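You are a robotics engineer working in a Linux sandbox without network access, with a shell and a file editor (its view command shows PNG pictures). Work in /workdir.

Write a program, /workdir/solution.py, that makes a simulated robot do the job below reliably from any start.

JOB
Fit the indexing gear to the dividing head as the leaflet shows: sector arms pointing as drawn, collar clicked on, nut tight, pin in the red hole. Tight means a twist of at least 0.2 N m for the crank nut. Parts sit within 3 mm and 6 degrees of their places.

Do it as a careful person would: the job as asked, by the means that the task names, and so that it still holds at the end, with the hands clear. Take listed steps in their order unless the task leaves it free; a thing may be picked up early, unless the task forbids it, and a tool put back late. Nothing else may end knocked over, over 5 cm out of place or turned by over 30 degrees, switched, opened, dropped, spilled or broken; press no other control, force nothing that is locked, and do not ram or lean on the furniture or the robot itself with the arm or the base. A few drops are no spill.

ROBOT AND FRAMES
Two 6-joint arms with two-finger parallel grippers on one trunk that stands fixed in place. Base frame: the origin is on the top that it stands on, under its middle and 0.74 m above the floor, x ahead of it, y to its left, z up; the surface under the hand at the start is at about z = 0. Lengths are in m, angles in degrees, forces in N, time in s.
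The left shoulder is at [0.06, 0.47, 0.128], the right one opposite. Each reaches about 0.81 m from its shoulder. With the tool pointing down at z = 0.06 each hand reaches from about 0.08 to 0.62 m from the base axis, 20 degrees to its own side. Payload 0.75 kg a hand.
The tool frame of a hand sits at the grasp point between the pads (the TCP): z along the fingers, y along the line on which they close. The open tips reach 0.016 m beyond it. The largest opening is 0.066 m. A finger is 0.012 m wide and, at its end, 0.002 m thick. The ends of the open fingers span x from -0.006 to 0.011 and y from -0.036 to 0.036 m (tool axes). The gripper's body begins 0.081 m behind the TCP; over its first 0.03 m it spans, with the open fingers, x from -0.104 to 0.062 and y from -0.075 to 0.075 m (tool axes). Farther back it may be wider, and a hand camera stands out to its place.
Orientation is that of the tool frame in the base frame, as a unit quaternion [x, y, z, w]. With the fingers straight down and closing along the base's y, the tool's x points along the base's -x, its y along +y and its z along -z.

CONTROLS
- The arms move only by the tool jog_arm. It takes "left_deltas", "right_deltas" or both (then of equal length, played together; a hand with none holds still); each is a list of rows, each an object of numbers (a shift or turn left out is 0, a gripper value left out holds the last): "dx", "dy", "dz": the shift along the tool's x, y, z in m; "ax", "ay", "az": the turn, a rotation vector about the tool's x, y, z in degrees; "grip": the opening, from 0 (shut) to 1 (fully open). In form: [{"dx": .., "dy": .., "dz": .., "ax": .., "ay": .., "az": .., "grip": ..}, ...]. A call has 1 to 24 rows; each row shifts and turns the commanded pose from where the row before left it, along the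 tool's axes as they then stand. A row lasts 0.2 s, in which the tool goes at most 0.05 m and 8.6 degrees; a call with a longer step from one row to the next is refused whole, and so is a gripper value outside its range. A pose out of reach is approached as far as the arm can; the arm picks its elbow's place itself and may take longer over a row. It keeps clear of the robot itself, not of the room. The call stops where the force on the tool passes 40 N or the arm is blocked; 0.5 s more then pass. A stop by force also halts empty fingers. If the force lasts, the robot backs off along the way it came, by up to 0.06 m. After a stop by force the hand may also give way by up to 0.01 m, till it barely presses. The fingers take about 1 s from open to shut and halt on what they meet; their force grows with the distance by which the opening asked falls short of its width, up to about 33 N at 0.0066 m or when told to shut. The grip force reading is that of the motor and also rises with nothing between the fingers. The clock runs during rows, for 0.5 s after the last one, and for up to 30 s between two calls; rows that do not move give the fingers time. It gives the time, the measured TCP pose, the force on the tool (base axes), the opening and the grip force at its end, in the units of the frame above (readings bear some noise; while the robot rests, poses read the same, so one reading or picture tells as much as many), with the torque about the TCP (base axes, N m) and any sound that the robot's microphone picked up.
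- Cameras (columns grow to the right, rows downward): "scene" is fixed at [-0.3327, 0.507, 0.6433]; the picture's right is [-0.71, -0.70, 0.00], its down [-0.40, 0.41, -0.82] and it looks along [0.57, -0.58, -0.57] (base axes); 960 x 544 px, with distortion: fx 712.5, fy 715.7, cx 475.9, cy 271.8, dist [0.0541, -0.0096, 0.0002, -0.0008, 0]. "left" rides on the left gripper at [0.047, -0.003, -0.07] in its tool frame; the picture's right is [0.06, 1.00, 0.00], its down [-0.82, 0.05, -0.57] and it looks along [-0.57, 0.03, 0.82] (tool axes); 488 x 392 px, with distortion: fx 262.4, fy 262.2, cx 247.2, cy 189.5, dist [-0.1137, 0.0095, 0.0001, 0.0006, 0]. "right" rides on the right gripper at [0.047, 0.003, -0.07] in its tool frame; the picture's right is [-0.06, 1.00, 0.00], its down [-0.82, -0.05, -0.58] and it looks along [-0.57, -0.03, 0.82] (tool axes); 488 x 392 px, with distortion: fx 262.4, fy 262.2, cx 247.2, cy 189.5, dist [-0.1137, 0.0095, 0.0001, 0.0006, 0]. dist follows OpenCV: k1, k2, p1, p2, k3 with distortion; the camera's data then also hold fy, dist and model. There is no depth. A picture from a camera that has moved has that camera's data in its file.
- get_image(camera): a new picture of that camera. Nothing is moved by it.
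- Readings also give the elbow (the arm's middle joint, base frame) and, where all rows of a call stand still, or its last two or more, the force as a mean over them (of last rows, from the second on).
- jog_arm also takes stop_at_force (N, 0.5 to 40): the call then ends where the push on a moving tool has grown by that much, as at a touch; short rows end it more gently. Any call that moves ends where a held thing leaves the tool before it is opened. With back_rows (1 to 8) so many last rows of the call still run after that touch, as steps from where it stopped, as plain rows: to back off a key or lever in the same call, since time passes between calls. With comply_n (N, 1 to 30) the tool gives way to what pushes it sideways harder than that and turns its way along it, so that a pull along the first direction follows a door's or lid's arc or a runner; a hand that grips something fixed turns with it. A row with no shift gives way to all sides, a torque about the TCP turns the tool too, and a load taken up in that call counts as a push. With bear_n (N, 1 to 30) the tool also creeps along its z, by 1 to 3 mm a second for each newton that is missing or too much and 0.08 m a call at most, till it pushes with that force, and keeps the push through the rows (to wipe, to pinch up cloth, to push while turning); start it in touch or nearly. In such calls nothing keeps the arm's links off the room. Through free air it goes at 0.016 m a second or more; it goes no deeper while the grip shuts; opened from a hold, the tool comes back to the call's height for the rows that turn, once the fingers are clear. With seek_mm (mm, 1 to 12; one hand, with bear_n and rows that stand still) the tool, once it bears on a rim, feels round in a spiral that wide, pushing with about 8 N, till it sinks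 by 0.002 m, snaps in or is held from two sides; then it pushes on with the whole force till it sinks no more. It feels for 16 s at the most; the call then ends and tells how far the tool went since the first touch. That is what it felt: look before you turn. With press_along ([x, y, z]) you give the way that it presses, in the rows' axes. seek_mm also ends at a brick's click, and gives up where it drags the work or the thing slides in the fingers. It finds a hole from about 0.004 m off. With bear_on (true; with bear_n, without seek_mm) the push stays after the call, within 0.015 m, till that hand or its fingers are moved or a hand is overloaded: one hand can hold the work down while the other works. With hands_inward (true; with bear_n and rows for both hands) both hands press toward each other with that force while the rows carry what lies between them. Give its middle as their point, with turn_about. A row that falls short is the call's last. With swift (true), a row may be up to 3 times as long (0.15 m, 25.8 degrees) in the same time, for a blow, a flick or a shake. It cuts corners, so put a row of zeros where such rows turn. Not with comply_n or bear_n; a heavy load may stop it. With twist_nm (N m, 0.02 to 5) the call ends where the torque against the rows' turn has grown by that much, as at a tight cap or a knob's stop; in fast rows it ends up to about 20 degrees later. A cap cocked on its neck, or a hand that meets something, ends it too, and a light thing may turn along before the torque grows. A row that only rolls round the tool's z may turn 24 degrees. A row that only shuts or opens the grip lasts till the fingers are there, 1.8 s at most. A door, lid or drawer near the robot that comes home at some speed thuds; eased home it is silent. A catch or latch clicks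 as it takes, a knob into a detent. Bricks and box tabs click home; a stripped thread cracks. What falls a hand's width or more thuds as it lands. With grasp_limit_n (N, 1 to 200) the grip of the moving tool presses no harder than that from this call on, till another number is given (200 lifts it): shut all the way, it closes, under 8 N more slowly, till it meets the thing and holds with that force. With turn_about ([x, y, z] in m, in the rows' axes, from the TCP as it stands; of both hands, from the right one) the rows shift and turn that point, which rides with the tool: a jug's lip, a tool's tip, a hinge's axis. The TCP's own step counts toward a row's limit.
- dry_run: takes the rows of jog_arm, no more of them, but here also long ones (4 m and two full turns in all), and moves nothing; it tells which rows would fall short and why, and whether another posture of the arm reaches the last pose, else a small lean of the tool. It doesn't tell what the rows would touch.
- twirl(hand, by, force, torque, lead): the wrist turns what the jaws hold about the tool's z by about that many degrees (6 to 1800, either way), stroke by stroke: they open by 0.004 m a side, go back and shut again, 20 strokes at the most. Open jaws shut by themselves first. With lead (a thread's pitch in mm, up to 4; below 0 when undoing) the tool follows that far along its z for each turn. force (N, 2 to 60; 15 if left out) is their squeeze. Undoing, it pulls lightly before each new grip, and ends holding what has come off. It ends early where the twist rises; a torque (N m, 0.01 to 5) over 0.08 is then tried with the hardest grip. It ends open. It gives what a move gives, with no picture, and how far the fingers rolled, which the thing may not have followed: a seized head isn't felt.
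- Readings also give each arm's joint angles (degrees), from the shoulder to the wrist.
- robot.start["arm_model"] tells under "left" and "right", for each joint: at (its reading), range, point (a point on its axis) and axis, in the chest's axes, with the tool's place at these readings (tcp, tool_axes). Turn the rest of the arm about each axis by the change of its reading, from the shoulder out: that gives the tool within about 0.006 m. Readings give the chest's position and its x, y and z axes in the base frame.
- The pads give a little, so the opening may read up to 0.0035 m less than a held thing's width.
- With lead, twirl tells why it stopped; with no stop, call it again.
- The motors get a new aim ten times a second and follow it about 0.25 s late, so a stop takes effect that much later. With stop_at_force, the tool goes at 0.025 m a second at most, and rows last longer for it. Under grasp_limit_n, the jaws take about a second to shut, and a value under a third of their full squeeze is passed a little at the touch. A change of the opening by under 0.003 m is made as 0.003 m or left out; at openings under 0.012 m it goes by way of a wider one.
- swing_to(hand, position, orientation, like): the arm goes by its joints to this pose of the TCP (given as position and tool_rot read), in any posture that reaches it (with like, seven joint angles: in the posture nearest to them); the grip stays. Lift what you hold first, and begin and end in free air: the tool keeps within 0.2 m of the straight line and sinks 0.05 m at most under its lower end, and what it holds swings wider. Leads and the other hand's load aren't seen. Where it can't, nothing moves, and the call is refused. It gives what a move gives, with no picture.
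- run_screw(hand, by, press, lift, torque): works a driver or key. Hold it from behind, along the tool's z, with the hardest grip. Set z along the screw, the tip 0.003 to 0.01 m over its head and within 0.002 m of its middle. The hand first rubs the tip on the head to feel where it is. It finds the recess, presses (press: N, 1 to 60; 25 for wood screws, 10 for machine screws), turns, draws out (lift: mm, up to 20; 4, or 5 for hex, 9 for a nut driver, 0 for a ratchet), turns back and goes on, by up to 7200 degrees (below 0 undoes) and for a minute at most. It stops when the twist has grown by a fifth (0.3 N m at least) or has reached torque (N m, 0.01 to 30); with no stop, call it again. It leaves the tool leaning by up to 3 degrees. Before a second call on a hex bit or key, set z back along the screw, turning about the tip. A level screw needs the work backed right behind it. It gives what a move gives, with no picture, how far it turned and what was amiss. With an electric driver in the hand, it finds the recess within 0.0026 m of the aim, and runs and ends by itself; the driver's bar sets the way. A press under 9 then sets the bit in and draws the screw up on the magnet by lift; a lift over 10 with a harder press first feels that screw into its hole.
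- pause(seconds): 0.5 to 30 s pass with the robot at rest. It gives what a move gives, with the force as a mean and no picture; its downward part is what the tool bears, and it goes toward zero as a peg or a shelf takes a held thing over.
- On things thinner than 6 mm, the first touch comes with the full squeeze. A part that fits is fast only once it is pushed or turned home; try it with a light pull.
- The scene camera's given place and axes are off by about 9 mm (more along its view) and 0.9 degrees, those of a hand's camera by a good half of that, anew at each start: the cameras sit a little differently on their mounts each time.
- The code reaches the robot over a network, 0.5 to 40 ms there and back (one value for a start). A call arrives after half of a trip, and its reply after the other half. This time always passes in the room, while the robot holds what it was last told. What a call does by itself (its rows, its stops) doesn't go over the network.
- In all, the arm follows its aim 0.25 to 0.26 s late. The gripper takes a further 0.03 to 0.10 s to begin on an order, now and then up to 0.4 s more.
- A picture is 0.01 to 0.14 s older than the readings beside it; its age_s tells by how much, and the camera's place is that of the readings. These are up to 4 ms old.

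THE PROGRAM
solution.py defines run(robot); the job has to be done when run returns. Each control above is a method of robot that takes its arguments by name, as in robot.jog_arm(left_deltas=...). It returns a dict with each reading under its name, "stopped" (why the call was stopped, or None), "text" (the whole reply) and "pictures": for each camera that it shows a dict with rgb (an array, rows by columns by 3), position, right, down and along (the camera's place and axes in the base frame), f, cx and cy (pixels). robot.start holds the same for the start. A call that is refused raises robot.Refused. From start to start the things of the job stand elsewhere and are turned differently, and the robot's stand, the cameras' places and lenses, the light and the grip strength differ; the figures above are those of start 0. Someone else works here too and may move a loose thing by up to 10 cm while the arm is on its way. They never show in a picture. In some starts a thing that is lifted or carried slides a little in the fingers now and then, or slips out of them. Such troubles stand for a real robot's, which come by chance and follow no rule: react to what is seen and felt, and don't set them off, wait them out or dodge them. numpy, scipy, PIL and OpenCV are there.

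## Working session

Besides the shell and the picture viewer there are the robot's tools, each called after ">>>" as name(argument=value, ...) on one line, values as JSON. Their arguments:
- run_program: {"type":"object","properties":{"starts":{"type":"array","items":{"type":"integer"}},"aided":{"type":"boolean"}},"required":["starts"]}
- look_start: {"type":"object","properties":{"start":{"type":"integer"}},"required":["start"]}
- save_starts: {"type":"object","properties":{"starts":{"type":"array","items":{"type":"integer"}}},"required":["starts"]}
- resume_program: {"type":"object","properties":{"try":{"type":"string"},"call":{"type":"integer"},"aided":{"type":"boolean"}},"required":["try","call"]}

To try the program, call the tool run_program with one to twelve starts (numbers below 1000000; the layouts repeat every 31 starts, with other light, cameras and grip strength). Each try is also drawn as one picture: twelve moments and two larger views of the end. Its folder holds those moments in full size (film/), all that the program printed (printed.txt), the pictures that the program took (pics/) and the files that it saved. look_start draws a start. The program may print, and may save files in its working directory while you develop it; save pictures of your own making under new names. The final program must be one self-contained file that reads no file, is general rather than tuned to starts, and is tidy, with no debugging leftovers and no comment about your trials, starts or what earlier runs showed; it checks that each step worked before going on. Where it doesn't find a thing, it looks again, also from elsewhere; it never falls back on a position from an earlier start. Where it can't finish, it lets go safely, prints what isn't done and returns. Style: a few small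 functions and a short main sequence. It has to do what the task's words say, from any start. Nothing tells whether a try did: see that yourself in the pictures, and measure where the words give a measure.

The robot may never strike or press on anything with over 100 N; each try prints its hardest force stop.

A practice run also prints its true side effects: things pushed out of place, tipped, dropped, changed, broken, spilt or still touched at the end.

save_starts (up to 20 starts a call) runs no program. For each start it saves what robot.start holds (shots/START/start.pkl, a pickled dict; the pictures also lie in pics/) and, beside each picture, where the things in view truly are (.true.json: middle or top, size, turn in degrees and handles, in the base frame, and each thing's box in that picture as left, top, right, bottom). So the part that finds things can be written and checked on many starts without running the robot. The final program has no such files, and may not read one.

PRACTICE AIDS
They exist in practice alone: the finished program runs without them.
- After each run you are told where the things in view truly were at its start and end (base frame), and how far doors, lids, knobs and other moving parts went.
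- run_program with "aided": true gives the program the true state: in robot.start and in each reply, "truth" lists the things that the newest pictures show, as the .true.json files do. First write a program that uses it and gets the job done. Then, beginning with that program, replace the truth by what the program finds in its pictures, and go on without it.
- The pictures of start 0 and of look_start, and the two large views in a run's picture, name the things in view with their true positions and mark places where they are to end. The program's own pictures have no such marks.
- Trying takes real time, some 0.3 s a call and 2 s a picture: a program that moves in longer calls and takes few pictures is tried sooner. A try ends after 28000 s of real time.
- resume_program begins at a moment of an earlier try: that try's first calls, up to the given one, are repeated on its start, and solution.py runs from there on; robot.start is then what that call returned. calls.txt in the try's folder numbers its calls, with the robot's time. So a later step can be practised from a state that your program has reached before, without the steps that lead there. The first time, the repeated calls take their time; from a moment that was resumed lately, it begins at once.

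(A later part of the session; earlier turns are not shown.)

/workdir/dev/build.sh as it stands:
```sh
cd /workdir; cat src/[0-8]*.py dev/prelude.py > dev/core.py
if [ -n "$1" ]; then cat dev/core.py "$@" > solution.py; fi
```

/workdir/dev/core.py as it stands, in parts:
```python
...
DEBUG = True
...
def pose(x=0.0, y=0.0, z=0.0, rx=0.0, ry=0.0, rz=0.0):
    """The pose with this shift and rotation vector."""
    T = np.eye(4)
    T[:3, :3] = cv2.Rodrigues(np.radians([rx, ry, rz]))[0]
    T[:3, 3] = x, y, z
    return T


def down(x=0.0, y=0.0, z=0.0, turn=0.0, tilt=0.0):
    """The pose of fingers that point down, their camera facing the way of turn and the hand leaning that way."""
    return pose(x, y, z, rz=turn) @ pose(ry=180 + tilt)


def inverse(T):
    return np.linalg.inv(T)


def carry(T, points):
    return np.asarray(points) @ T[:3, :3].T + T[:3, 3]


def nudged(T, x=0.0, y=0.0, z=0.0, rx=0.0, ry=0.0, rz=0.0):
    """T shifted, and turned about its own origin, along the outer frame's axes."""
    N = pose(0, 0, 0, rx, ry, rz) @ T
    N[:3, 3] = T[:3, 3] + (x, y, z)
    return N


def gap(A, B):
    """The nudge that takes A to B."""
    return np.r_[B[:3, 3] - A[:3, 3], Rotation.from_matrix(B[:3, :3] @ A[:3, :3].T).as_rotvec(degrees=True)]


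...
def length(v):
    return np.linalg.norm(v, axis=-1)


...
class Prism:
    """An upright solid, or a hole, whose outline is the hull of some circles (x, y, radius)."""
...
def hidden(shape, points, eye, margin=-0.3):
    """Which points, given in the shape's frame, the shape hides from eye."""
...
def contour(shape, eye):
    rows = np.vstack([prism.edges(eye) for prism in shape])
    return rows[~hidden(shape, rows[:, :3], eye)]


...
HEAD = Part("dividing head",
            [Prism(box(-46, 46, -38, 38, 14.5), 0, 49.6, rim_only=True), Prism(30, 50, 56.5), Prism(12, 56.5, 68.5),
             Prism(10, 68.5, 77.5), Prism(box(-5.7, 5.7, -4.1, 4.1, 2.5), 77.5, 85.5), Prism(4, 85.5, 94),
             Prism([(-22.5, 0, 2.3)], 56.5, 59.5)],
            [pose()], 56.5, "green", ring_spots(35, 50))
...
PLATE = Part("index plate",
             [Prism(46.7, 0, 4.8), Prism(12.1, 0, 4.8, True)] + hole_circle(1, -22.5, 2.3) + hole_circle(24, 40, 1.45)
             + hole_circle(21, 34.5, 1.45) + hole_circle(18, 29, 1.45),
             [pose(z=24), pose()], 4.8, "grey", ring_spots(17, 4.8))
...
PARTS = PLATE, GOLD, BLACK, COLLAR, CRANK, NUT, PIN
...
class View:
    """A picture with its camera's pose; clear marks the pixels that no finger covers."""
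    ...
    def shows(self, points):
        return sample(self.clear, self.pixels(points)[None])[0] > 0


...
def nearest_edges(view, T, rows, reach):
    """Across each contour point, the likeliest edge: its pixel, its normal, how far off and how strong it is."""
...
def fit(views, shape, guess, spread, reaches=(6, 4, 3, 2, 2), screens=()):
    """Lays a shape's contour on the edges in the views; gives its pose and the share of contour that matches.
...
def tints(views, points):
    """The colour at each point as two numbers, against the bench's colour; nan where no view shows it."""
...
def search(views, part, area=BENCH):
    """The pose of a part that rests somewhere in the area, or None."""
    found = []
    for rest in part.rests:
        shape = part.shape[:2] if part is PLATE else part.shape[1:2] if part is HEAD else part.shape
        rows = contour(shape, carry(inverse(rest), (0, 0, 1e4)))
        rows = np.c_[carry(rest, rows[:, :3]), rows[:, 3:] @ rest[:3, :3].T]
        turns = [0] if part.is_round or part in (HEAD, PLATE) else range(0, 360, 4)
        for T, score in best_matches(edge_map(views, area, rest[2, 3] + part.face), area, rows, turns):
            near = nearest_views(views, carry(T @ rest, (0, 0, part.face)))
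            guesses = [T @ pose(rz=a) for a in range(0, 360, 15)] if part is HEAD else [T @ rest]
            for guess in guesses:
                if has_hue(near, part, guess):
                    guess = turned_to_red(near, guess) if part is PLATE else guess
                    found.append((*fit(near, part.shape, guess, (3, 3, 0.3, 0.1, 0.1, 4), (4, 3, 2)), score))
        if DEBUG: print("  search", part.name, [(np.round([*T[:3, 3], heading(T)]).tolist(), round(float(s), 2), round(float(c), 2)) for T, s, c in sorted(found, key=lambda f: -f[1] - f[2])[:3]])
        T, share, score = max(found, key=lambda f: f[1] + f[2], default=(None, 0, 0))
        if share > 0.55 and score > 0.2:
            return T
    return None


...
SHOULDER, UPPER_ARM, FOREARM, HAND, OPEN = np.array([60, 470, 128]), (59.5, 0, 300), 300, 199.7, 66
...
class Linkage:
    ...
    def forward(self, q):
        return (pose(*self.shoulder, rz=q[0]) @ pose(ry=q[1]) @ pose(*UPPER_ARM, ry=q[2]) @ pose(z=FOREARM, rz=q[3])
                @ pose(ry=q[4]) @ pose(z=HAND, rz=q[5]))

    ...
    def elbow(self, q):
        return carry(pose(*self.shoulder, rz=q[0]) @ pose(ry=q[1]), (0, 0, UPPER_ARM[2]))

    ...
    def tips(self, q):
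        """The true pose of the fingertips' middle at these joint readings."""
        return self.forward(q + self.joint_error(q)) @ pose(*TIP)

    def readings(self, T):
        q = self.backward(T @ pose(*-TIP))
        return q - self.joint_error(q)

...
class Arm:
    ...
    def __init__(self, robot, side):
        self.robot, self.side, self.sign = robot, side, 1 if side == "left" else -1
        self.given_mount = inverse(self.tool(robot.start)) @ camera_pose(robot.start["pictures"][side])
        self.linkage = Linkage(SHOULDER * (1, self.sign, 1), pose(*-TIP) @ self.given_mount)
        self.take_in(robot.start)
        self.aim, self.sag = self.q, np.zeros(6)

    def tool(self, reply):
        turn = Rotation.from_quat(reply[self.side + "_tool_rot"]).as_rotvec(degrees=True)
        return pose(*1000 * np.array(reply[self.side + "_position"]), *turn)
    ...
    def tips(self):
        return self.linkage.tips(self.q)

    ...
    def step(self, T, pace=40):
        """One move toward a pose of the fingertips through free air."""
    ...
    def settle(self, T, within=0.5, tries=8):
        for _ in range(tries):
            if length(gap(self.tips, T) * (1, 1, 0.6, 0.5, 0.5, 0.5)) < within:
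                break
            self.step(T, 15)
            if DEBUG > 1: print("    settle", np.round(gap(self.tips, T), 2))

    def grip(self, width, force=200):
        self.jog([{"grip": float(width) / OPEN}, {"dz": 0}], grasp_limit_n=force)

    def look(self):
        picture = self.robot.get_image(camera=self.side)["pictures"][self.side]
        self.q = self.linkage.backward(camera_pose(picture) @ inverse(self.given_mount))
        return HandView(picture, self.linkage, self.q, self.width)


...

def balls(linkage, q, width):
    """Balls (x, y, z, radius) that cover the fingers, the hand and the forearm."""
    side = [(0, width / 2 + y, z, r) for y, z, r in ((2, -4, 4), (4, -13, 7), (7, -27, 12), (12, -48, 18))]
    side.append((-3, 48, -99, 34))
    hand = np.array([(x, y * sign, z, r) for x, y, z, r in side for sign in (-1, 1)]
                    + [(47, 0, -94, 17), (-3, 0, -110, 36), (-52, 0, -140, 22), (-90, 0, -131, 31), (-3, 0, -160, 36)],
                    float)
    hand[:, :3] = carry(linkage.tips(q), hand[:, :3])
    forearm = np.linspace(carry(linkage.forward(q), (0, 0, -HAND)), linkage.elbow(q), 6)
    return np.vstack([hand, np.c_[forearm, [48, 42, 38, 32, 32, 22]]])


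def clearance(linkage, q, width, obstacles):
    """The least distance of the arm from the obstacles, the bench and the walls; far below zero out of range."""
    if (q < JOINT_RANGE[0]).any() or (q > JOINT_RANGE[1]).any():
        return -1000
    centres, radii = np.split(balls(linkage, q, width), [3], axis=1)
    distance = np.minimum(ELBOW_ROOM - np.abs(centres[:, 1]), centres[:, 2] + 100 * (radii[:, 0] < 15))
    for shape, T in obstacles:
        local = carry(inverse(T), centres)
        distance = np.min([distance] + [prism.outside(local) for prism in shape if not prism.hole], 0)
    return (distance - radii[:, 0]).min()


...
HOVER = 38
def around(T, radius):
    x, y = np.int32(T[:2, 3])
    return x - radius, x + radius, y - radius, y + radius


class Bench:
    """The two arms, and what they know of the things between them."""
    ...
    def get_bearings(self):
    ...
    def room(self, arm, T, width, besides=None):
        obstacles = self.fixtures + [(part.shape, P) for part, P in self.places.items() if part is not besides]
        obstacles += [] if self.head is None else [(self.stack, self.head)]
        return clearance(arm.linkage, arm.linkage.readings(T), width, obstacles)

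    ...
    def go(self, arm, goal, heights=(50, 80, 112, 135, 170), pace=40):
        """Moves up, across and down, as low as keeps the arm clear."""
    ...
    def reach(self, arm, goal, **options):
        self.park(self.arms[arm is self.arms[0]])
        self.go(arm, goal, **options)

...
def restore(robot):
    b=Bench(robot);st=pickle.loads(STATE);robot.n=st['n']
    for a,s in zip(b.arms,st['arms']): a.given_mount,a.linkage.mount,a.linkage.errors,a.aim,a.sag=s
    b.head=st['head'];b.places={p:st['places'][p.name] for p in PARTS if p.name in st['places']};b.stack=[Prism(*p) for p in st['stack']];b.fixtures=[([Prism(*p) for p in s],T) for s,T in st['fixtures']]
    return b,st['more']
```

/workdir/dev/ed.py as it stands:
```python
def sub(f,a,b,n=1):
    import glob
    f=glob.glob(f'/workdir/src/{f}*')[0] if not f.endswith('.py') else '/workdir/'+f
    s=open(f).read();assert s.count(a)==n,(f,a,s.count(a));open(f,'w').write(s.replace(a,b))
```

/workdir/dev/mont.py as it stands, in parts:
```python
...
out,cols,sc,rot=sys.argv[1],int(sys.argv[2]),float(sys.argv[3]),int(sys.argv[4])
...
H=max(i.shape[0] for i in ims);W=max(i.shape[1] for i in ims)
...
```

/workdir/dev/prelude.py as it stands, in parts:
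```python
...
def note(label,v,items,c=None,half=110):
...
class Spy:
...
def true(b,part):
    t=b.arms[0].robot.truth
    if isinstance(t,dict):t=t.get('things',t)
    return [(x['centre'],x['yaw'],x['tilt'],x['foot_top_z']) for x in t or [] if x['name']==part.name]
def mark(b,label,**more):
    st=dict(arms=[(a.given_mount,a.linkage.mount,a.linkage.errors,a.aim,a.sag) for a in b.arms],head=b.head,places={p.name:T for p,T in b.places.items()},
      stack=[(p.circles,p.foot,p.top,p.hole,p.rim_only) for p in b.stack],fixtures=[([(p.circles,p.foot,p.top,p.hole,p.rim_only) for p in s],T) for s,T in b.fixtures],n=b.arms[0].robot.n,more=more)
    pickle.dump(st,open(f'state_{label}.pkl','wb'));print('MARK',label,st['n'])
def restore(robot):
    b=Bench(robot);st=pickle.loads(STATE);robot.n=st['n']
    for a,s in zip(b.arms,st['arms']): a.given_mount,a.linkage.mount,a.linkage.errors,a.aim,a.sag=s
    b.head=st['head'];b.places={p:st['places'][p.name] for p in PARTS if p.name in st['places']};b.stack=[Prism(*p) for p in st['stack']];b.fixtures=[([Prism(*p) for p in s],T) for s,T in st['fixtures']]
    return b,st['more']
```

```bash
cd /workdir && cat > /tmp/e.py <<'E'
from ed import sub
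sub('55','''def balls(linkage, q, width):
    """Balls (x, y, z, radius) that cover the fingers, the hand and the forearm."""
''','''def balls(arm, q, width):
    """Balls (x, y, z, radius) that cover the fingers, what they hold, the hand and the forearm."""
''')
sub('55','''    hand[:, :3] = carry(linkage.tips(q), hand[:, :3])
    forearm = np.linspace(carry(linkage.forward(q), (0, 0, -HAND)), linkage.elbow(q), 6)
''','''    for prism in (prism for prism in arm.part.shape if not prism.hole) if arm.part else ():
        rim = carry(arm.held, [(x, y, prism.foot + 2) for x, y in prism.points[::8]])
        hand = np.vstack([hand, np.c_[rim, np.full(len(rim), 2)]])
    hand[:, :3] = carry(arm.linkage.tips(q), hand[:, :3])
    forearm = np.linspace(carry(arm.linkage.forward(q), (0, 0, -HAND)), arm.linkage.elbow(q), 6)
''')
sub('55','def clearance(linkage, q, width, obstacles):','def clearance(arm, q, width, obstacles):')
sub('55','balls(linkage, q, width), [3]','balls(arm, q, width), [3]')
sub('60','clearance(arm.linkage, arm.linkage.readings(T)','clearance(arm, arm.linkage.readings(T)')
sub('50','''        self.aim, self.sag = self.q, np.zeros(6)

    def tool''','''        self.aim, self.sag = self.q, np.zeros(6)
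        self.part, self.held = None, None

    def tool''')
sub('dev/prelude.py','a.aim,a.sag) for a','a.aim,a.sag,a.part and a.part.name,a.held) for a')
sub('dev/prelude.py','a.aim,a.sag=s','a.aim,a.sag,n,a.held=s;a.part={p.name:p for p in PARTS}.get(n)')
E
./py /tmp/e.py
cat > dev/m1.py <<'E'
def show(T): return np.round(gap(pose(),T),1).tolist()
def run(robot):
    b=Bench(Spy(robot));b.get_bearings();print({p.name:show(T) for p,T in b.places.items()},show(b.head))
    mark(b,'surveyed')
    part=PLATE;seat=pose(z=56.5)
    opts=[pose(rz=a)@down(0,s*28.85,0.3) for a in range(0,360,15) for s in(-1,1)]
    P=b.places[part]
    def worth(arm,G):
        w=0
        for T in(P@G,b.head@pose(z=85)@G):
            w+=min(b.room(arm,nudged(T,z=25),46,part),9)-length((T[:3,3]-arm.linkage.shoulder)[:2])/100-abs(arm.linkage.readings(T)[5])/150
        return w
    arm,G=max(product(b.arms,opts),key=lambda c:worth(*c))
    print(arm.side,arm.linkage.readings(P@G),arm.linkage.readings(b.head@pose(z=85)@G))
    b.reach(arm,nudged(P@G,z=HOVER));arm.grip(46)
    v=arm.look();P=search([v],part,around(P,80));note('hover',v,[(part.shape,P)],half=160);print(show(P))
    arm.settle(nudged(P@G,z=12),1)
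    v=arm.look();P,s=fit([v],part.shape,P,(3,3,2,.5,.5,2));note('close',v,[(part.shape,P)],half=160);print(show(P),s)
    arm.settle(nudged(P@G,z=10),1,3);arm.settle(P@G,1,3);print('at',gap(arm.tips,P@G))
    v=arm.look();note('down',v,[(part.shape,P)],half=160)
    arm.grip(0);print('width',arm.width,gap(arm.tips,P@G))
    arm.part,arm.held=part,inverse(arm.tips)@P;del b.places[part];b.fixtures.append(([Prism(43,0,24)],nudged(P,z=-24)))
    arm.step(nudged(arm.tips,z=30),15)
    v=arm.look();H,s=fit([v],part.shape,arm.tips@arm.held,(2,2,2,4,4,3));note('held',v,[(part.shape,H)],half=160)
    print('held',gap(arm.tips@arm.held,H),s);arm.held=inverse(arm.tips)@H
    mark(b,'plate_held')
    def sight(label):
        v=arm.look();H,s=fit([v],part.shape,arm.tips@arm.held,(2,2,2,4,4,3));d=gap(arm.tips@arm.held,H);arm.held=inverse(arm.tips)@H
        S,s2=fit([v],b.stack,b.head,(2,2,2,.5,.5,1),screens=[(part.shape[:2],H)])
        note(label,v,[(b.stack,S),(part.shape[:2],H)],c=carry(S,(0,0,70)),half=160)
        print(label,'held',d,round(s,2),'head',gap(b.head,S),round(s2,2),'rel',show(inverse(S)@H),true(b,part));b.head=S
    def goal(z): return b.head@pose(z=z)@inverse(arm.held)
    b.go(arm,goal(108)@pose(y=np.sign(arm.held[1,3])*45));sight('side')
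    arm.settle(goal(100),1,3);sight('over')
    arm.settle(goal(92),.7,4);sight('92')
    arm.settle(goal(85),.7,2);sight('85')
    mark(b,'plate_85')
    arm.grip(39);arm.part=None
    v=arm.look();note('released',v,[(part.shape[:3],b.head@seat)],half=160);print(true(b,part))
    arm.step(nudged(arm.tips,z=25),15);arm.grip(66)
    v=arm.look();H,s=fit([v],part.shape,b.head@seat,(2,2,6,4,4,3),(10,8,6,4,3,2));note('after',v,[(part.shape,H)],half=160);print(show(inverse(b.head)@H),s,true(b,part))
    mark(b,'plate_on')
E
sh dev/build.sh dev/m1.py
```

```text
(no output)
```

>>> run_program(starts=[0], aided=true)

```text
start 0: the program crashed; ended at 99 s after 57 calls; force stops 0; side effects: none; picture: runs/014_start0/film.png
truly, at the start (base frame, m): index plate middle [0.275, 0.201, 0.027], turned -17.0 degrees; gold sector arm middle [0.323, -0.137, 0.022], turned -106.0 degrees; black sector arm middle [0.301, -0.214, 0.022], turned -106.0 degrees; index crank middle [0.345, 0.005, 0.004], turned 87.0 degrees; index pin middle [0.107, -0.005, 0.008], turned -148.0 degrees; spring collar middle [0.175, 0.25, 0.004], turned 20.0 degrees; crank nut middle [0.08, 0.123, 0.007], turned -113.0 degrees; arm rest middle [0.313, -0.172, 0.008], turned -106.0 degrees; disc rest middle [0.275, 0.201, 0.012], turned -52.0 degrees; leaflet middle [0.522, 0.043, 0.133], turned -88.0 degrees; pin block middle [0.11, -0.3, 0.015], turned -90.0 degrees
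truly, at the end (base frame, m): index plate middle [0.275, 0.201, 0.027], turned -17.0 degrees; gold sector arm middle [0.323, -0.137, 0.022], turned -106.0 degrees; black sector arm middle [0.301, -0.214, 0.022], turned -106.0 degrees; index crank middle [0.345, 0.005, 0.004], turned 87.0 degrees; index pin middle [0.107, -0.005, 0.008], turned -148.0 degrees; spring collar middle [0.175, 0.25, 0.004], turned 20.0 degrees; crank nut middle [0.08, 0.123, 0.007], turned -113.0 degrees; disc rest middle [0.275, 0.201, 0.012], turned -52.0 degrees; pin block middle [0.11, -0.3, 0.015], turned -90.0 degrees; leaflet middle [0.522, 0.043, 0.133], turned -88.0 degrees; arm rest middle [0.313, -0.172, 0.008], turned -106.0 degrees
, 0.05, -0.08, 0.89, -0.79, -4.58, -0.01, -0.01, 0.01, 0.33, 0.29, -0.94, -0.32, 0.41, -0.01]
  search dividing head [([190.0, 12.0, 0.0, -90.0], 0.76, 0.64), ([190.0, 12.0, 0.0, 90.0], 0.75, 0.64), ([190.0, 12.0, 0.0, 96.0], 0.56, 0.64)]
  search index plate [([274.0, 203.0, 24.0, -16.0], 0.82, 0.58), ([471.0, -59.0, 24.0, 152.0], 0.34, 0.2), ([-14.0, 7.0, 24.0, 119.0], 0.18, 0.15)]
  search gold sector arm [([328.0, -121.0, 17.0, -106.0], 0.86, 0.69)]
  search black sector arm [([306.0, -198.0, 16.0, -106.0], 0.72, 0.46), ([79.0, 124.0, 15.0, 158.0], 0.24, 0.21), ([174.0, 248.0, 16.0, -28.0], 0.2, 0.23)]
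  search spring collar [([173.0, 251.0, -0.0, -3.0], 0.95, 0.7)]
  search index crank [([344.0, -10.0, -1.0, 88.0], 0.91, 0.56), ([342.0, 26.0, -0.0, -86.0], 0.49, 0.45), ([343.0, 0.0, 0.0, 91.0], 0.37, 0.27)]
  search crank nut [([79.0, 124.0, 0.0, -1.0], 0.79, 0.74)]
  search index pin [([99.0, 8.0, 7.0, 67.0], 0.85, 0.5)]
{'index plate': [273.7, 203.4, 23.6, 0.0, -0.1, -16.2], 'gold sector arm': [327.9, -120.9, 16.9, -0.0, -0.0, -105.9], 'black sector arm': [306.1, -197.8, 15.9, -0.0, -0.0, -105.8], 'spring collar': [173.2, 251.1, -0.3, -0.0, -0.0, -3.2], 'index crank': [343.7, -10.5, -0.5, 0.0, 0.0, 87.9], 'crank nut': [79.1, 124.3, 0.1, 0.0, -0.0, -1.3], 'index pin': [98.9, 8.1, 7.3, -93.6, 49.5, 93.6]} [189.8, 11.7, 0.1, 0.0, 0.0, -89.6]
MARK surveyed 51
left [-48.8   3.9 123.8  -0.3  51.3 -59. ] [-70.9  25.3  78.5  -0.4  75.1  -7.7]
  search index plate [([274.0, 204.0, 24.0, 4.0], 0.46, 0.54), ([266.0, 168.0, 24.0, -62.0], 0.07, 0.11), ([250.0, 177.0, 24.0, 41.0], 0.09, 0.1)]
  search index plate [([274.0, 204.0, 24.0, 4.0], 0.46, 0.54), ([286.0, 203.0, 0.0, -43.0], 0.22, 0.18), ([274.0, 201.0, 0.0, -28.0], 0.18, 0.1)]
Traceback (most recent call last):
  File "solution.py", line 788, in run
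    v=arm.look();P=search([v],part,around(P,80));note('hover',v,[(part.shape,P)],half=160);print(show(P))
                                                 ~~~~^^^^^^^^^^^^^^^^^^^^^^^^^^^^^^^^^^^^^
  File "solution.py", line 742, in note
    sc=240/half;u=v.pixels(items[0][1][:3,3] if c is None else np.array(c,float));x0,y0=int(u[0]-half),int(u[1]-half)
                           ~~~~~~~~~~~^^^^^^
TypeError: 'NoneType' object is not subscriptable
```

```bash
cd /workdir && cat > dev/res.sh <<'E'
# usage: sh dev/res.sh 014_start0 label main...
cd /workdir; r=$1; l=$2; shift; shift
python3 -c "
import pickle
d=open('runs/$r/state_$l.pkl','rb').read();print('STATE=',d)
import sys;print('call',pickle.loads(d)['n'],file=sys.stderr)" > /tmp/state.py
sh dev/build.sh /tmp/state.py "$@"
E
cat > /tmp/e.py <<'E'
from ed import sub
sub('dev/m1.py',"b=Bench(Spy(robot));b.get_bearings();print({p.name:show(T) for p,T in b.places.items()},show(b.head))\n    mark(b,'surveyed')","b,_=restore(Spy(robot))")
sub('dev/m1.py',"P=search([v],part,around(P,80));","P,s=fit([v],part.shape,P,(3,3,2,.5,.5,2));")
sub('35','if DEBUG: print("  search"','if DEBUG > 1: print("  search"')
E
./py /tmp/e.py; sh dev/res.sh 014_start0 surveyed dev/m1.py; sed -n 48,58p runs/014_start0/calls.txt | cut -c1-150
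```

```text
48 56.5 s jog_arm
49 56.5 s get_image
50 58.4 s jog_arm
51 58.4 s get_image
52 93.7 s jog_arm
53 94.9 s jog_arm
54 96.8 s jog_arm
55 97.7 s jog_arm
56 98.9 s jog_arm
57 98.9 s get_imagecall 51
```

>>> resume_program(try="014_start0", call=51, aided=true)

```text
start 0: the program crashed; ended at 58 s after 0 calls; force stops 0; side effects: none; picture: runs/015_start0/film.png
truly, at the start (base frame, m): index plate middle [0.275, 0.201, 0.027], turned -17.0 degrees; gold sector arm middle [0.323, -0.137, 0.022], turned -106.0 degrees; black sector arm middle [0.301, -0.214, 0.022], turned -106.0 degrees; index crank middle [0.345, 0.005, 0.004], turned 87.0 degrees; index pin middle [0.107, -0.005, 0.008], turned -148.0 degrees; spring collar middle [0.175, 0.25, 0.004], turned 20.0 degrees; crank nut middle [0.08, 0.123, 0.007], turned -113.0 degrees; arm rest middle [0.313, -0.172, 0.008], turned -106.0 degrees; disc rest middle [0.275, 0.201, 0.012], turned -52.0 degrees; leaflet middle [0.522, 0.043, 0.133], turned -88.0 degrees; pin block middle [0.11, -0.3, 0.015], turned -90.0 degrees
truly, at the end (base frame, m): index plate middle [0.275, 0.201, 0.027], turned -17.0 degrees; gold sector arm middle [0.323, -0.137, 0.022], turned -106.0 degrees; black sector arm middle [0.301, -0.214, 0.022], turned -106.0 degrees; index crank middle [0.345, 0.005, 0.004], turned 87.0 degrees; index pin middle [0.107, -0.005, 0.008], turned -148.0 degrees; spring collar middle [0.175, 0.25, 0.004], turned 20.0 degrees; crank nut middle [0.08, 0.123, 0.007], turned -113.0 degrees; arm rest middle [0.313, -0.172, 0.008], turned -106.0 degrees; pin block middle [0.11, -0.3, 0.015], turned -90.0 degrees; disc rest middle [0.275, 0.201, 0.012],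 turned -52.0 degrees; leaflet middle [0.522, 0.043, 0.133], turned -88.0 degrees
Traceback (most recent call last):
  File "solution.py", line 776, in run
    b,_=restore(Spy(robot))
        ~~~~~~~^^^^^^^^^^^^
  File "solution.py", line 769, in restore
    b=Bench(robot);st=pickle.loads(STATE);robot.n=st['n']
  File "solution.py", line 661, in __init__
    self.arms = [Arm(robot, "left"), Arm(robot, "right")]
                 ~~~^^^^^^^^^^^^^^^
  File "solution.py", line 547, in __init__
    self.given_mount = inverse(self.tool(robot.start)) @ camera_pose(robot.start["pictures"][side])
                                                                     ~~~~~~~~~~~~~~~~~~~~~~~^^^^^^
KeyError: 'left'
```

```bash
cd /workdir && cat > /tmp/e.py <<'E'
from ed import sub
sub('dev/prelude.py',"    b=Bench(robot);st=pickle.loads(STATE);robot.n=st['n']","""    st=pickle.loads(STATE);robot.n=st['n']
    robot.start=dict(robot.pause(seconds=0.5));robot.start['pictures']={h:dict(position=[0,0,0],right=[1,0,0],down=[0,1,0],along=[0,0,1]) for h in('left','right')}
    b=Bench(robot)""")
E
./py /tmp/e.py; sh dev/res.sh 014_start0 surveyed dev/m1.py
```

```text
call 51
```

>>> resume_program(try="014_start0", call=51, aided=true)

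```text
start 0: the program ran to its end; ended at 97 s after 39 calls; force stops 0; side effects: none; picture: runs/016_start0/film.png
truly, at the start (base frame, m): index plate middle [0.275, 0.201, 0.027], turned -17.0 degrees; gold sector arm middle [0.323, -0.137, 0.022], turned -106.0 degrees; black sector arm middle [0.301, -0.214, 0.022], turned -106.0 degrees; index crank middle [0.345, 0.005, 0.004], turned 87.0 degrees; index pin middle [0.107, -0.005, 0.008], turned -148.0 degrees; spring collar middle [0.175, 0.25, 0.004], turned 20.0 degrees; crank nut middle [0.08, 0.123, 0.007], turned -113.0 degrees; arm rest middle [0.313, -0.172, 0.008], turned -106.0 degrees; disc rest middle [0.275, 0.201, 0.012], turned -52.0 degrees; leaflet middle [0.522, 0.043, 0.133], turned -88.0 degrees; pin block middle [0.11, -0.3, 0.015], turned -90.0 degrees
truly, at the end (base frame, m): index plate middle [0.19, 0.01, 0.062], turned -76.0 degrees; gold sector arm middle [0.323, -0.137, 0.022], turned -106.0 degrees; black sector arm middle [0.301, -0.214, 0.022], turned -106.0 degrees; index crank middle [0.345, 0.005, 0.004], turned 87.0 degrees; index pin middle [0.107, -0.005, 0.008], turned -148.0 degrees; spring collar middle [0.175, 0.25, 0.004], turned 20.0 degrees; crank nut middle [0.08, 0.123, 0.007], turned -113.0 degrees; disc rest middle [0.275, 0.201, 0.012], turned -52.0 degrees; arm rest middle [0.313, -0.172, 0.008], turned -106.0 degrees; pin block middle [0.11, -0.3, 0.015], turned -90.0 degrees; leaflet middle [0.522, 0.043, 0.133], turned -88.0 degrees
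left [-48.8   3.9 123.8  -0.3  51.3 -59. ] [-70.9  25.3  78.5  -0.4  75.1  -7.7]
[273.9, 203.4, 23.2, -0.2, -0.2, -16.3]
[274.1, 203.6, 23.5, -0.2, -0.2, -16.3] 0.8773424190800682
at [-0.1  0.1  0.6 -0.1  0.1  0.1]
width 35.5 [0.6 0.7 0.5 0.  0.  0.1]
held [-0.6 -0.6  0.3  0.2 -0.1  0.1] 0.821969696969697
MARK plate_held 70
side held [ 0.1  0.1  0.3  0.4 -0.4  0.2] 0.84 head [ 0.3 -0.2  0.  -0.4 -0.1  0.4] 0.82 rel [22.6, -38.9, 108.8, 0.4, 1.0, -0.5] [([0.151, -0.012, 0.111], -90.0, 1, [0.108, 0.114])]
over held [ 0.1 -0.1 -0.1 -0.4  0.2 -0.1] 0.84 head [ 0.2  2.3 -1.9 -0.2 -0.  -0.4] 0.63 rel [3.3, 0.3, 101.5, -0.2, -0.3, -0.0] [([0.19, 0.01, 0.102], -90.0, 1, [0.099, 0.105])]
92 held [ 0.   0.   0.  -0.   0.1 -0. ] 0.85 head [-0.2  0.5 -0.9 -0.1 -0.   0.1] 0.58 rel [1.3, 0.3, 94.3, -0.1, -0.1, -0.4] [([0.19, 0.012, 0.094], -90.0, 0, [0.091, 0.097])]
85 held [-0. -0. -0. -0. -0.  0.] 0.9 head [-0.2  0.  -1.3 -0.1 -0.  -0. ] 0.51 rel [0.6, 0.5, 86.2, -0.1, 0.0, -0.2] [([0.19, 0.013, 0.085], -90.0, 0, [0.082, 0.087])]
MARK plate_85 85
[([0.19, 0.01, 0.062], -76.0, 5, [0.055, 0.07])]
[0.3, -0.3, 57.6, 13.5, -7.6, 2.7] 0.21764705882352942 [([0.19, 0.01, 0.062], -76.0, 5, [0.055, 0.07])]
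MARK plate_on 90
```

```bash
cd /workdir && cat dev/mont.py; ls runs/016_start0; ./py dev/mont.py dev/a.png 4 0.8 0 runs/016_start0/n00[1-9].jpg
```

```text
import sys,glob,cv2,numpy as np,os
# mont.py out cols scale rot files...
out,cols,sc,rot=sys.argv[1],int(sys.argv[2]),float(sys.argv[3]),int(sys.argv[4])
ims=[]
for f in sys.argv[5:]:
    im=cv2.imread(f)
    if rot: im=im[::-1,::-1]
    g=min(2.5,235/np.percentile(im,99.5))
    im=np.clip(im*g,0,255).astype(np.uint8)
    im=cv2.resize(im,None,fx=sc,fy=sc,interpolation=cv2.INTER_CUBIC)
    cv2.putText(im,os.path.basename(f),(3,14),0,0.5,(0,255,255),1)
    ims.append(im)
H=max(i.shape[0] for i in ims);W=max(i.shape[1] for i in ims)
rows=(len(ims)+cols-1)//cols
M=np.zeros((rows*H,cols*W,3),np.uint8)
for k,i in enumerate(ims): M[k//cols*H:k//cols*H+i.shape[0],k%cols*W:k%cols*W+i.shape[1]]=i
cv2.imwrite(out,M)
calls.txt
film
film.png
n000.jpg
n000.pkl
n001.jpg
n001.pkl
n002.jpg
n002.pkl
n003.jpg
n003.pkl
n004.jpg
n004.pkl
n005.jpg
n005.pkl
n006.jpg
n006.pkl
n007.jpg
n007.pkl
n008.jpg
n008.pkl
n009.jpg
n009.pkl
pics
printed.txt
solution.py
state_plate_85.pkl
state_plate_held.pkl
state_plate_on.pkl
```

View /workdir/dev/a.png

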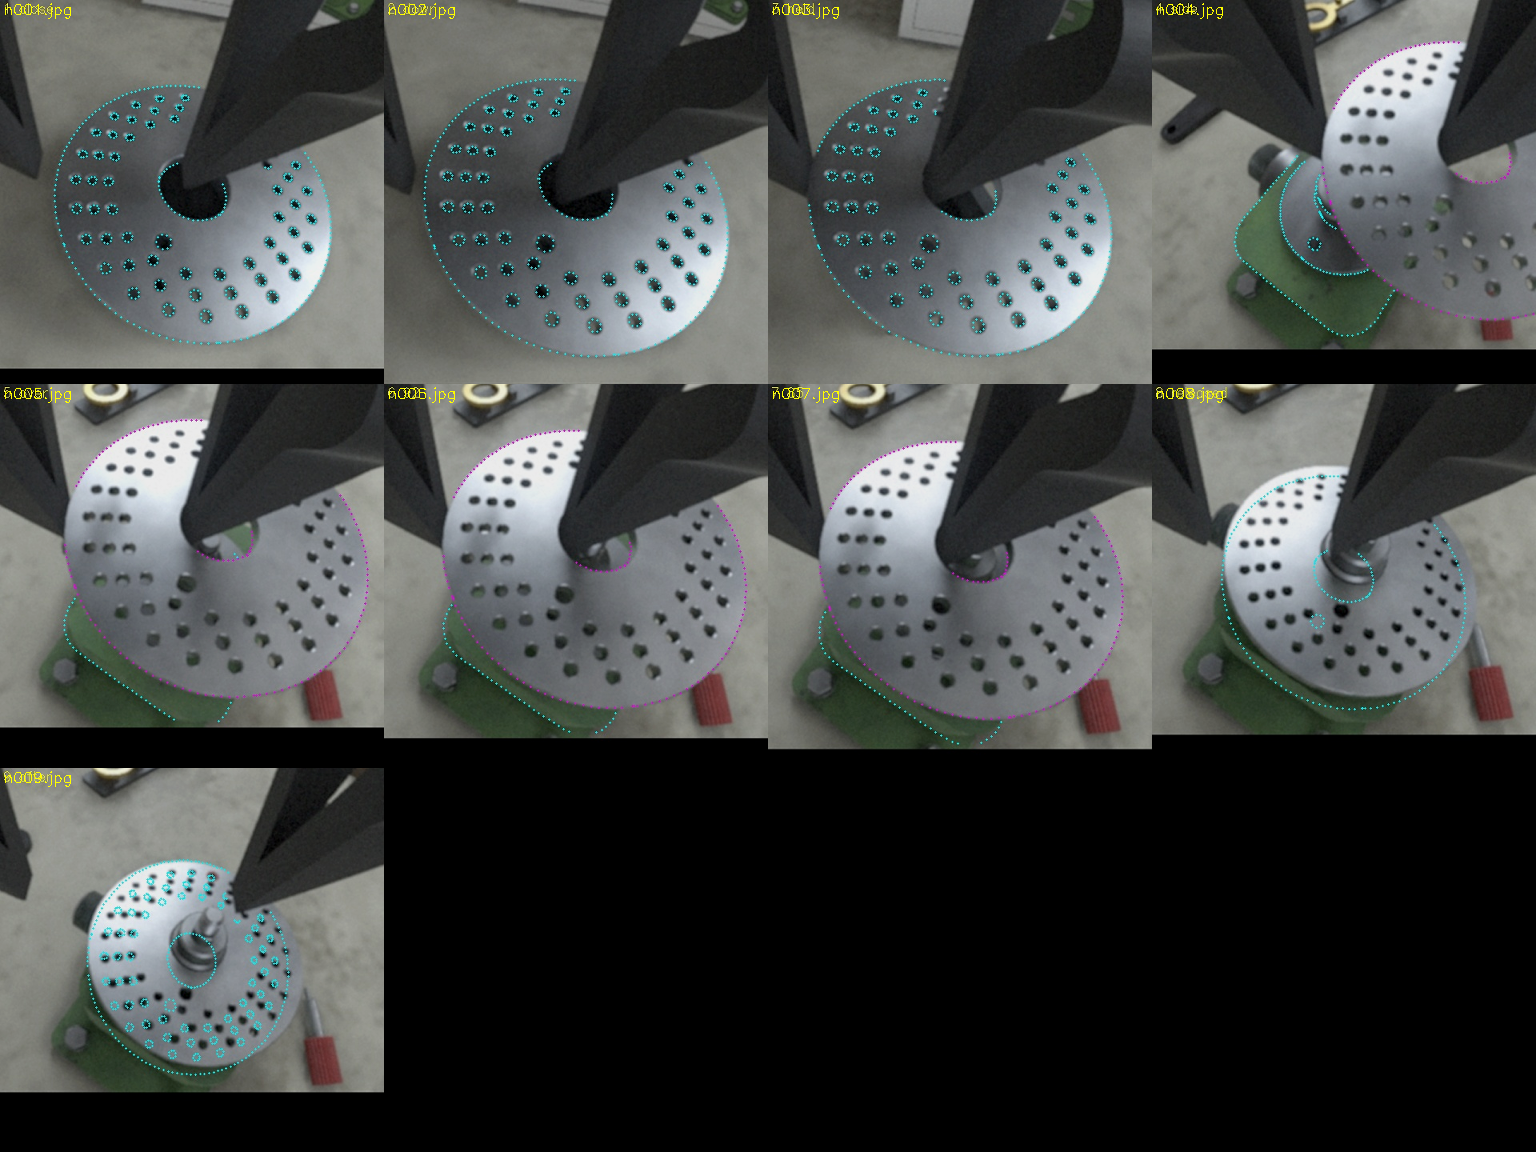

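```bash
cd /workdir
cat > dev/nn.py <<'E'
from core import *
import core
def load(f):
    d=pickle.load(open(f,'rb'));v=View(d['picture'],d['T']);v.clear=d['clear'];v.picture=d['picture']
    return v,[([Prism(*p) for p in s],T) for s,T in d['items']]
def sh(T): return np.round(gap(pose(),T),1).tolist()
E
cat > dev/n.sh <<'E'
# usage: sh dev/n.sh RUN cols scale numbers...
cd /workdir; r=$1; c=$2; s=$3; shift; shift; shift
python3 - $r $c $s "$@" <<'P'
import sys,cv2,numpy as np,glob
r,c,s=sys.argv[1],int(sys.argv[2]),float(sys.argv[3])
fs=['runs/%s/n%03d.jpg'%(r,int(k)) for k in sys.argv[4:]] or sorted(glob.glob(f'runs/{r}/n*.jpg'))
ims=[cv2.resize(cv2.imread(f),None,fx=s,fy=s,interpolation=cv2.INTER_AREA) for f in fs];c=min(c,len(ims))
ims+=[ims[0]*0]*(-len(ims)%c)
cv2.imwrite('dev/a.png',np.vstack([np.hstack(ims[k:k+c]) for k in range(0,len(ims),c)]))
P
E
cat > /tmp/t.py <<'E'
from nn import *
import time,os
v,it=load('runs/016_start0/n009.pkl');_,it4=load('runs/016_start0/n004.pkl');H=it4[0][1]
os.chdir('/tmp')
for z in (56.5,59,62,66,69,78):
    t=time.time();T,s=fit([v],PLATE.shape[:1],H@pose(z=z),(.5,.5,4,6,6,.1),(10,8,6,4,3,2),[(HEAD.shape[2:6],H)]);print(z,sh(inverse(H)@T),s,time.time()-t)
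    if z==59:T0=T
t=time.time()
rows=contour(PLATE.shape[2:],np.array([0,0,1e4]));sc=[]
for a in range(0,360,2):
    T=T0@pose(rz=a);r=rows[v.shows(carry(T,rows[:,:3]))];_,_,off,st=nearest_edges(v,T,r,2);sc.append(np.mean(np.minimum(st,1)*(abs(off)<1.5)))
print([(2*k,round(sc[k],3)) for k in np.argsort(sc)[::-1][:8]],time.time()-t)
for a in np.argmax(sc)*2+np.array([0,120,240]):
    T,s=fit([v],PLATE.shape,T0@pose(rz=a),(.5,.5,1,2,2,2),(3,2,2),[(HEAD.shape[2:6],H)]);print(sh(inverse(H)@T),s,tints([v],carry(T,[(40,0,4.8),(42.2,0,4.8),(37.8,0,4.8),(40,2.2,4.8),(40,-2.2,4.8)]))[:,0].round(2).tolist())
E
./py /tmp/t.py; ./py dev/mont.py dev/a.png 2 1.5 1 $(ls runs/016_start0/pics/*.png | tail -2)
```

```text
56.5 [-0.0, 0.4, 60.5, -0.5, 5.7, -0.0] 0.9485294117647058 0.009903430938720703
59 [-0.0, 0.4, 60.5, -0.5, 5.8, -0.0] 0.9407407407407408 0.009599924087524414
62 [-0.0, 0.4, 60.5, -0.5, 5.8, -0.0] 0.9333333333333333 0.008849382400512695
66 [-0.0, 0.4, 60.6, -0.5, 5.9, -0.0] 0.9552238805970149 0.008777856826782227
69 [-0.0, 0.4, 60.6, -0.4, 5.9, -0.0] 0.9477611940298507 0.008655309677124023
78 [-0.4, -0.1, 63.4, -2.3, 7.8, 0.0] 0.7196969696969697 0.008941888809204102
[(np.int64(14), np.float32(0.963)), (np.int64(254), np.float32(0.949)), (np.int64(134), np.float32(0.947)), (np.int64(12), np.float32(0.725)), (np.int64(252), np.float32(0.693)), (np.int64(132), np.float32(0.693)), (np.int64(358), np.float32(0.653)), (np.int64(238), np.float32(0.649))] 0.1379992961883545
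[-0.0, 0.3, 60.0, 0.2, 5.3, 13.5] 0.9751243781094527 [0.4, 0.12, 0.15, 0.14, 0.17]
[-0.0, 0.3, 60.0, 5.9, 3.1, 133.4] 0.9667774086378738 [-0.19, -0.02, -0.02, -0.02, -0.02]
[-0.0, 0.3, 60.0, -5.2, 3.2, -106.5] 0.9617940199335548 [-0.09, -0.0, -0.01, -0.01, -0.01]
```

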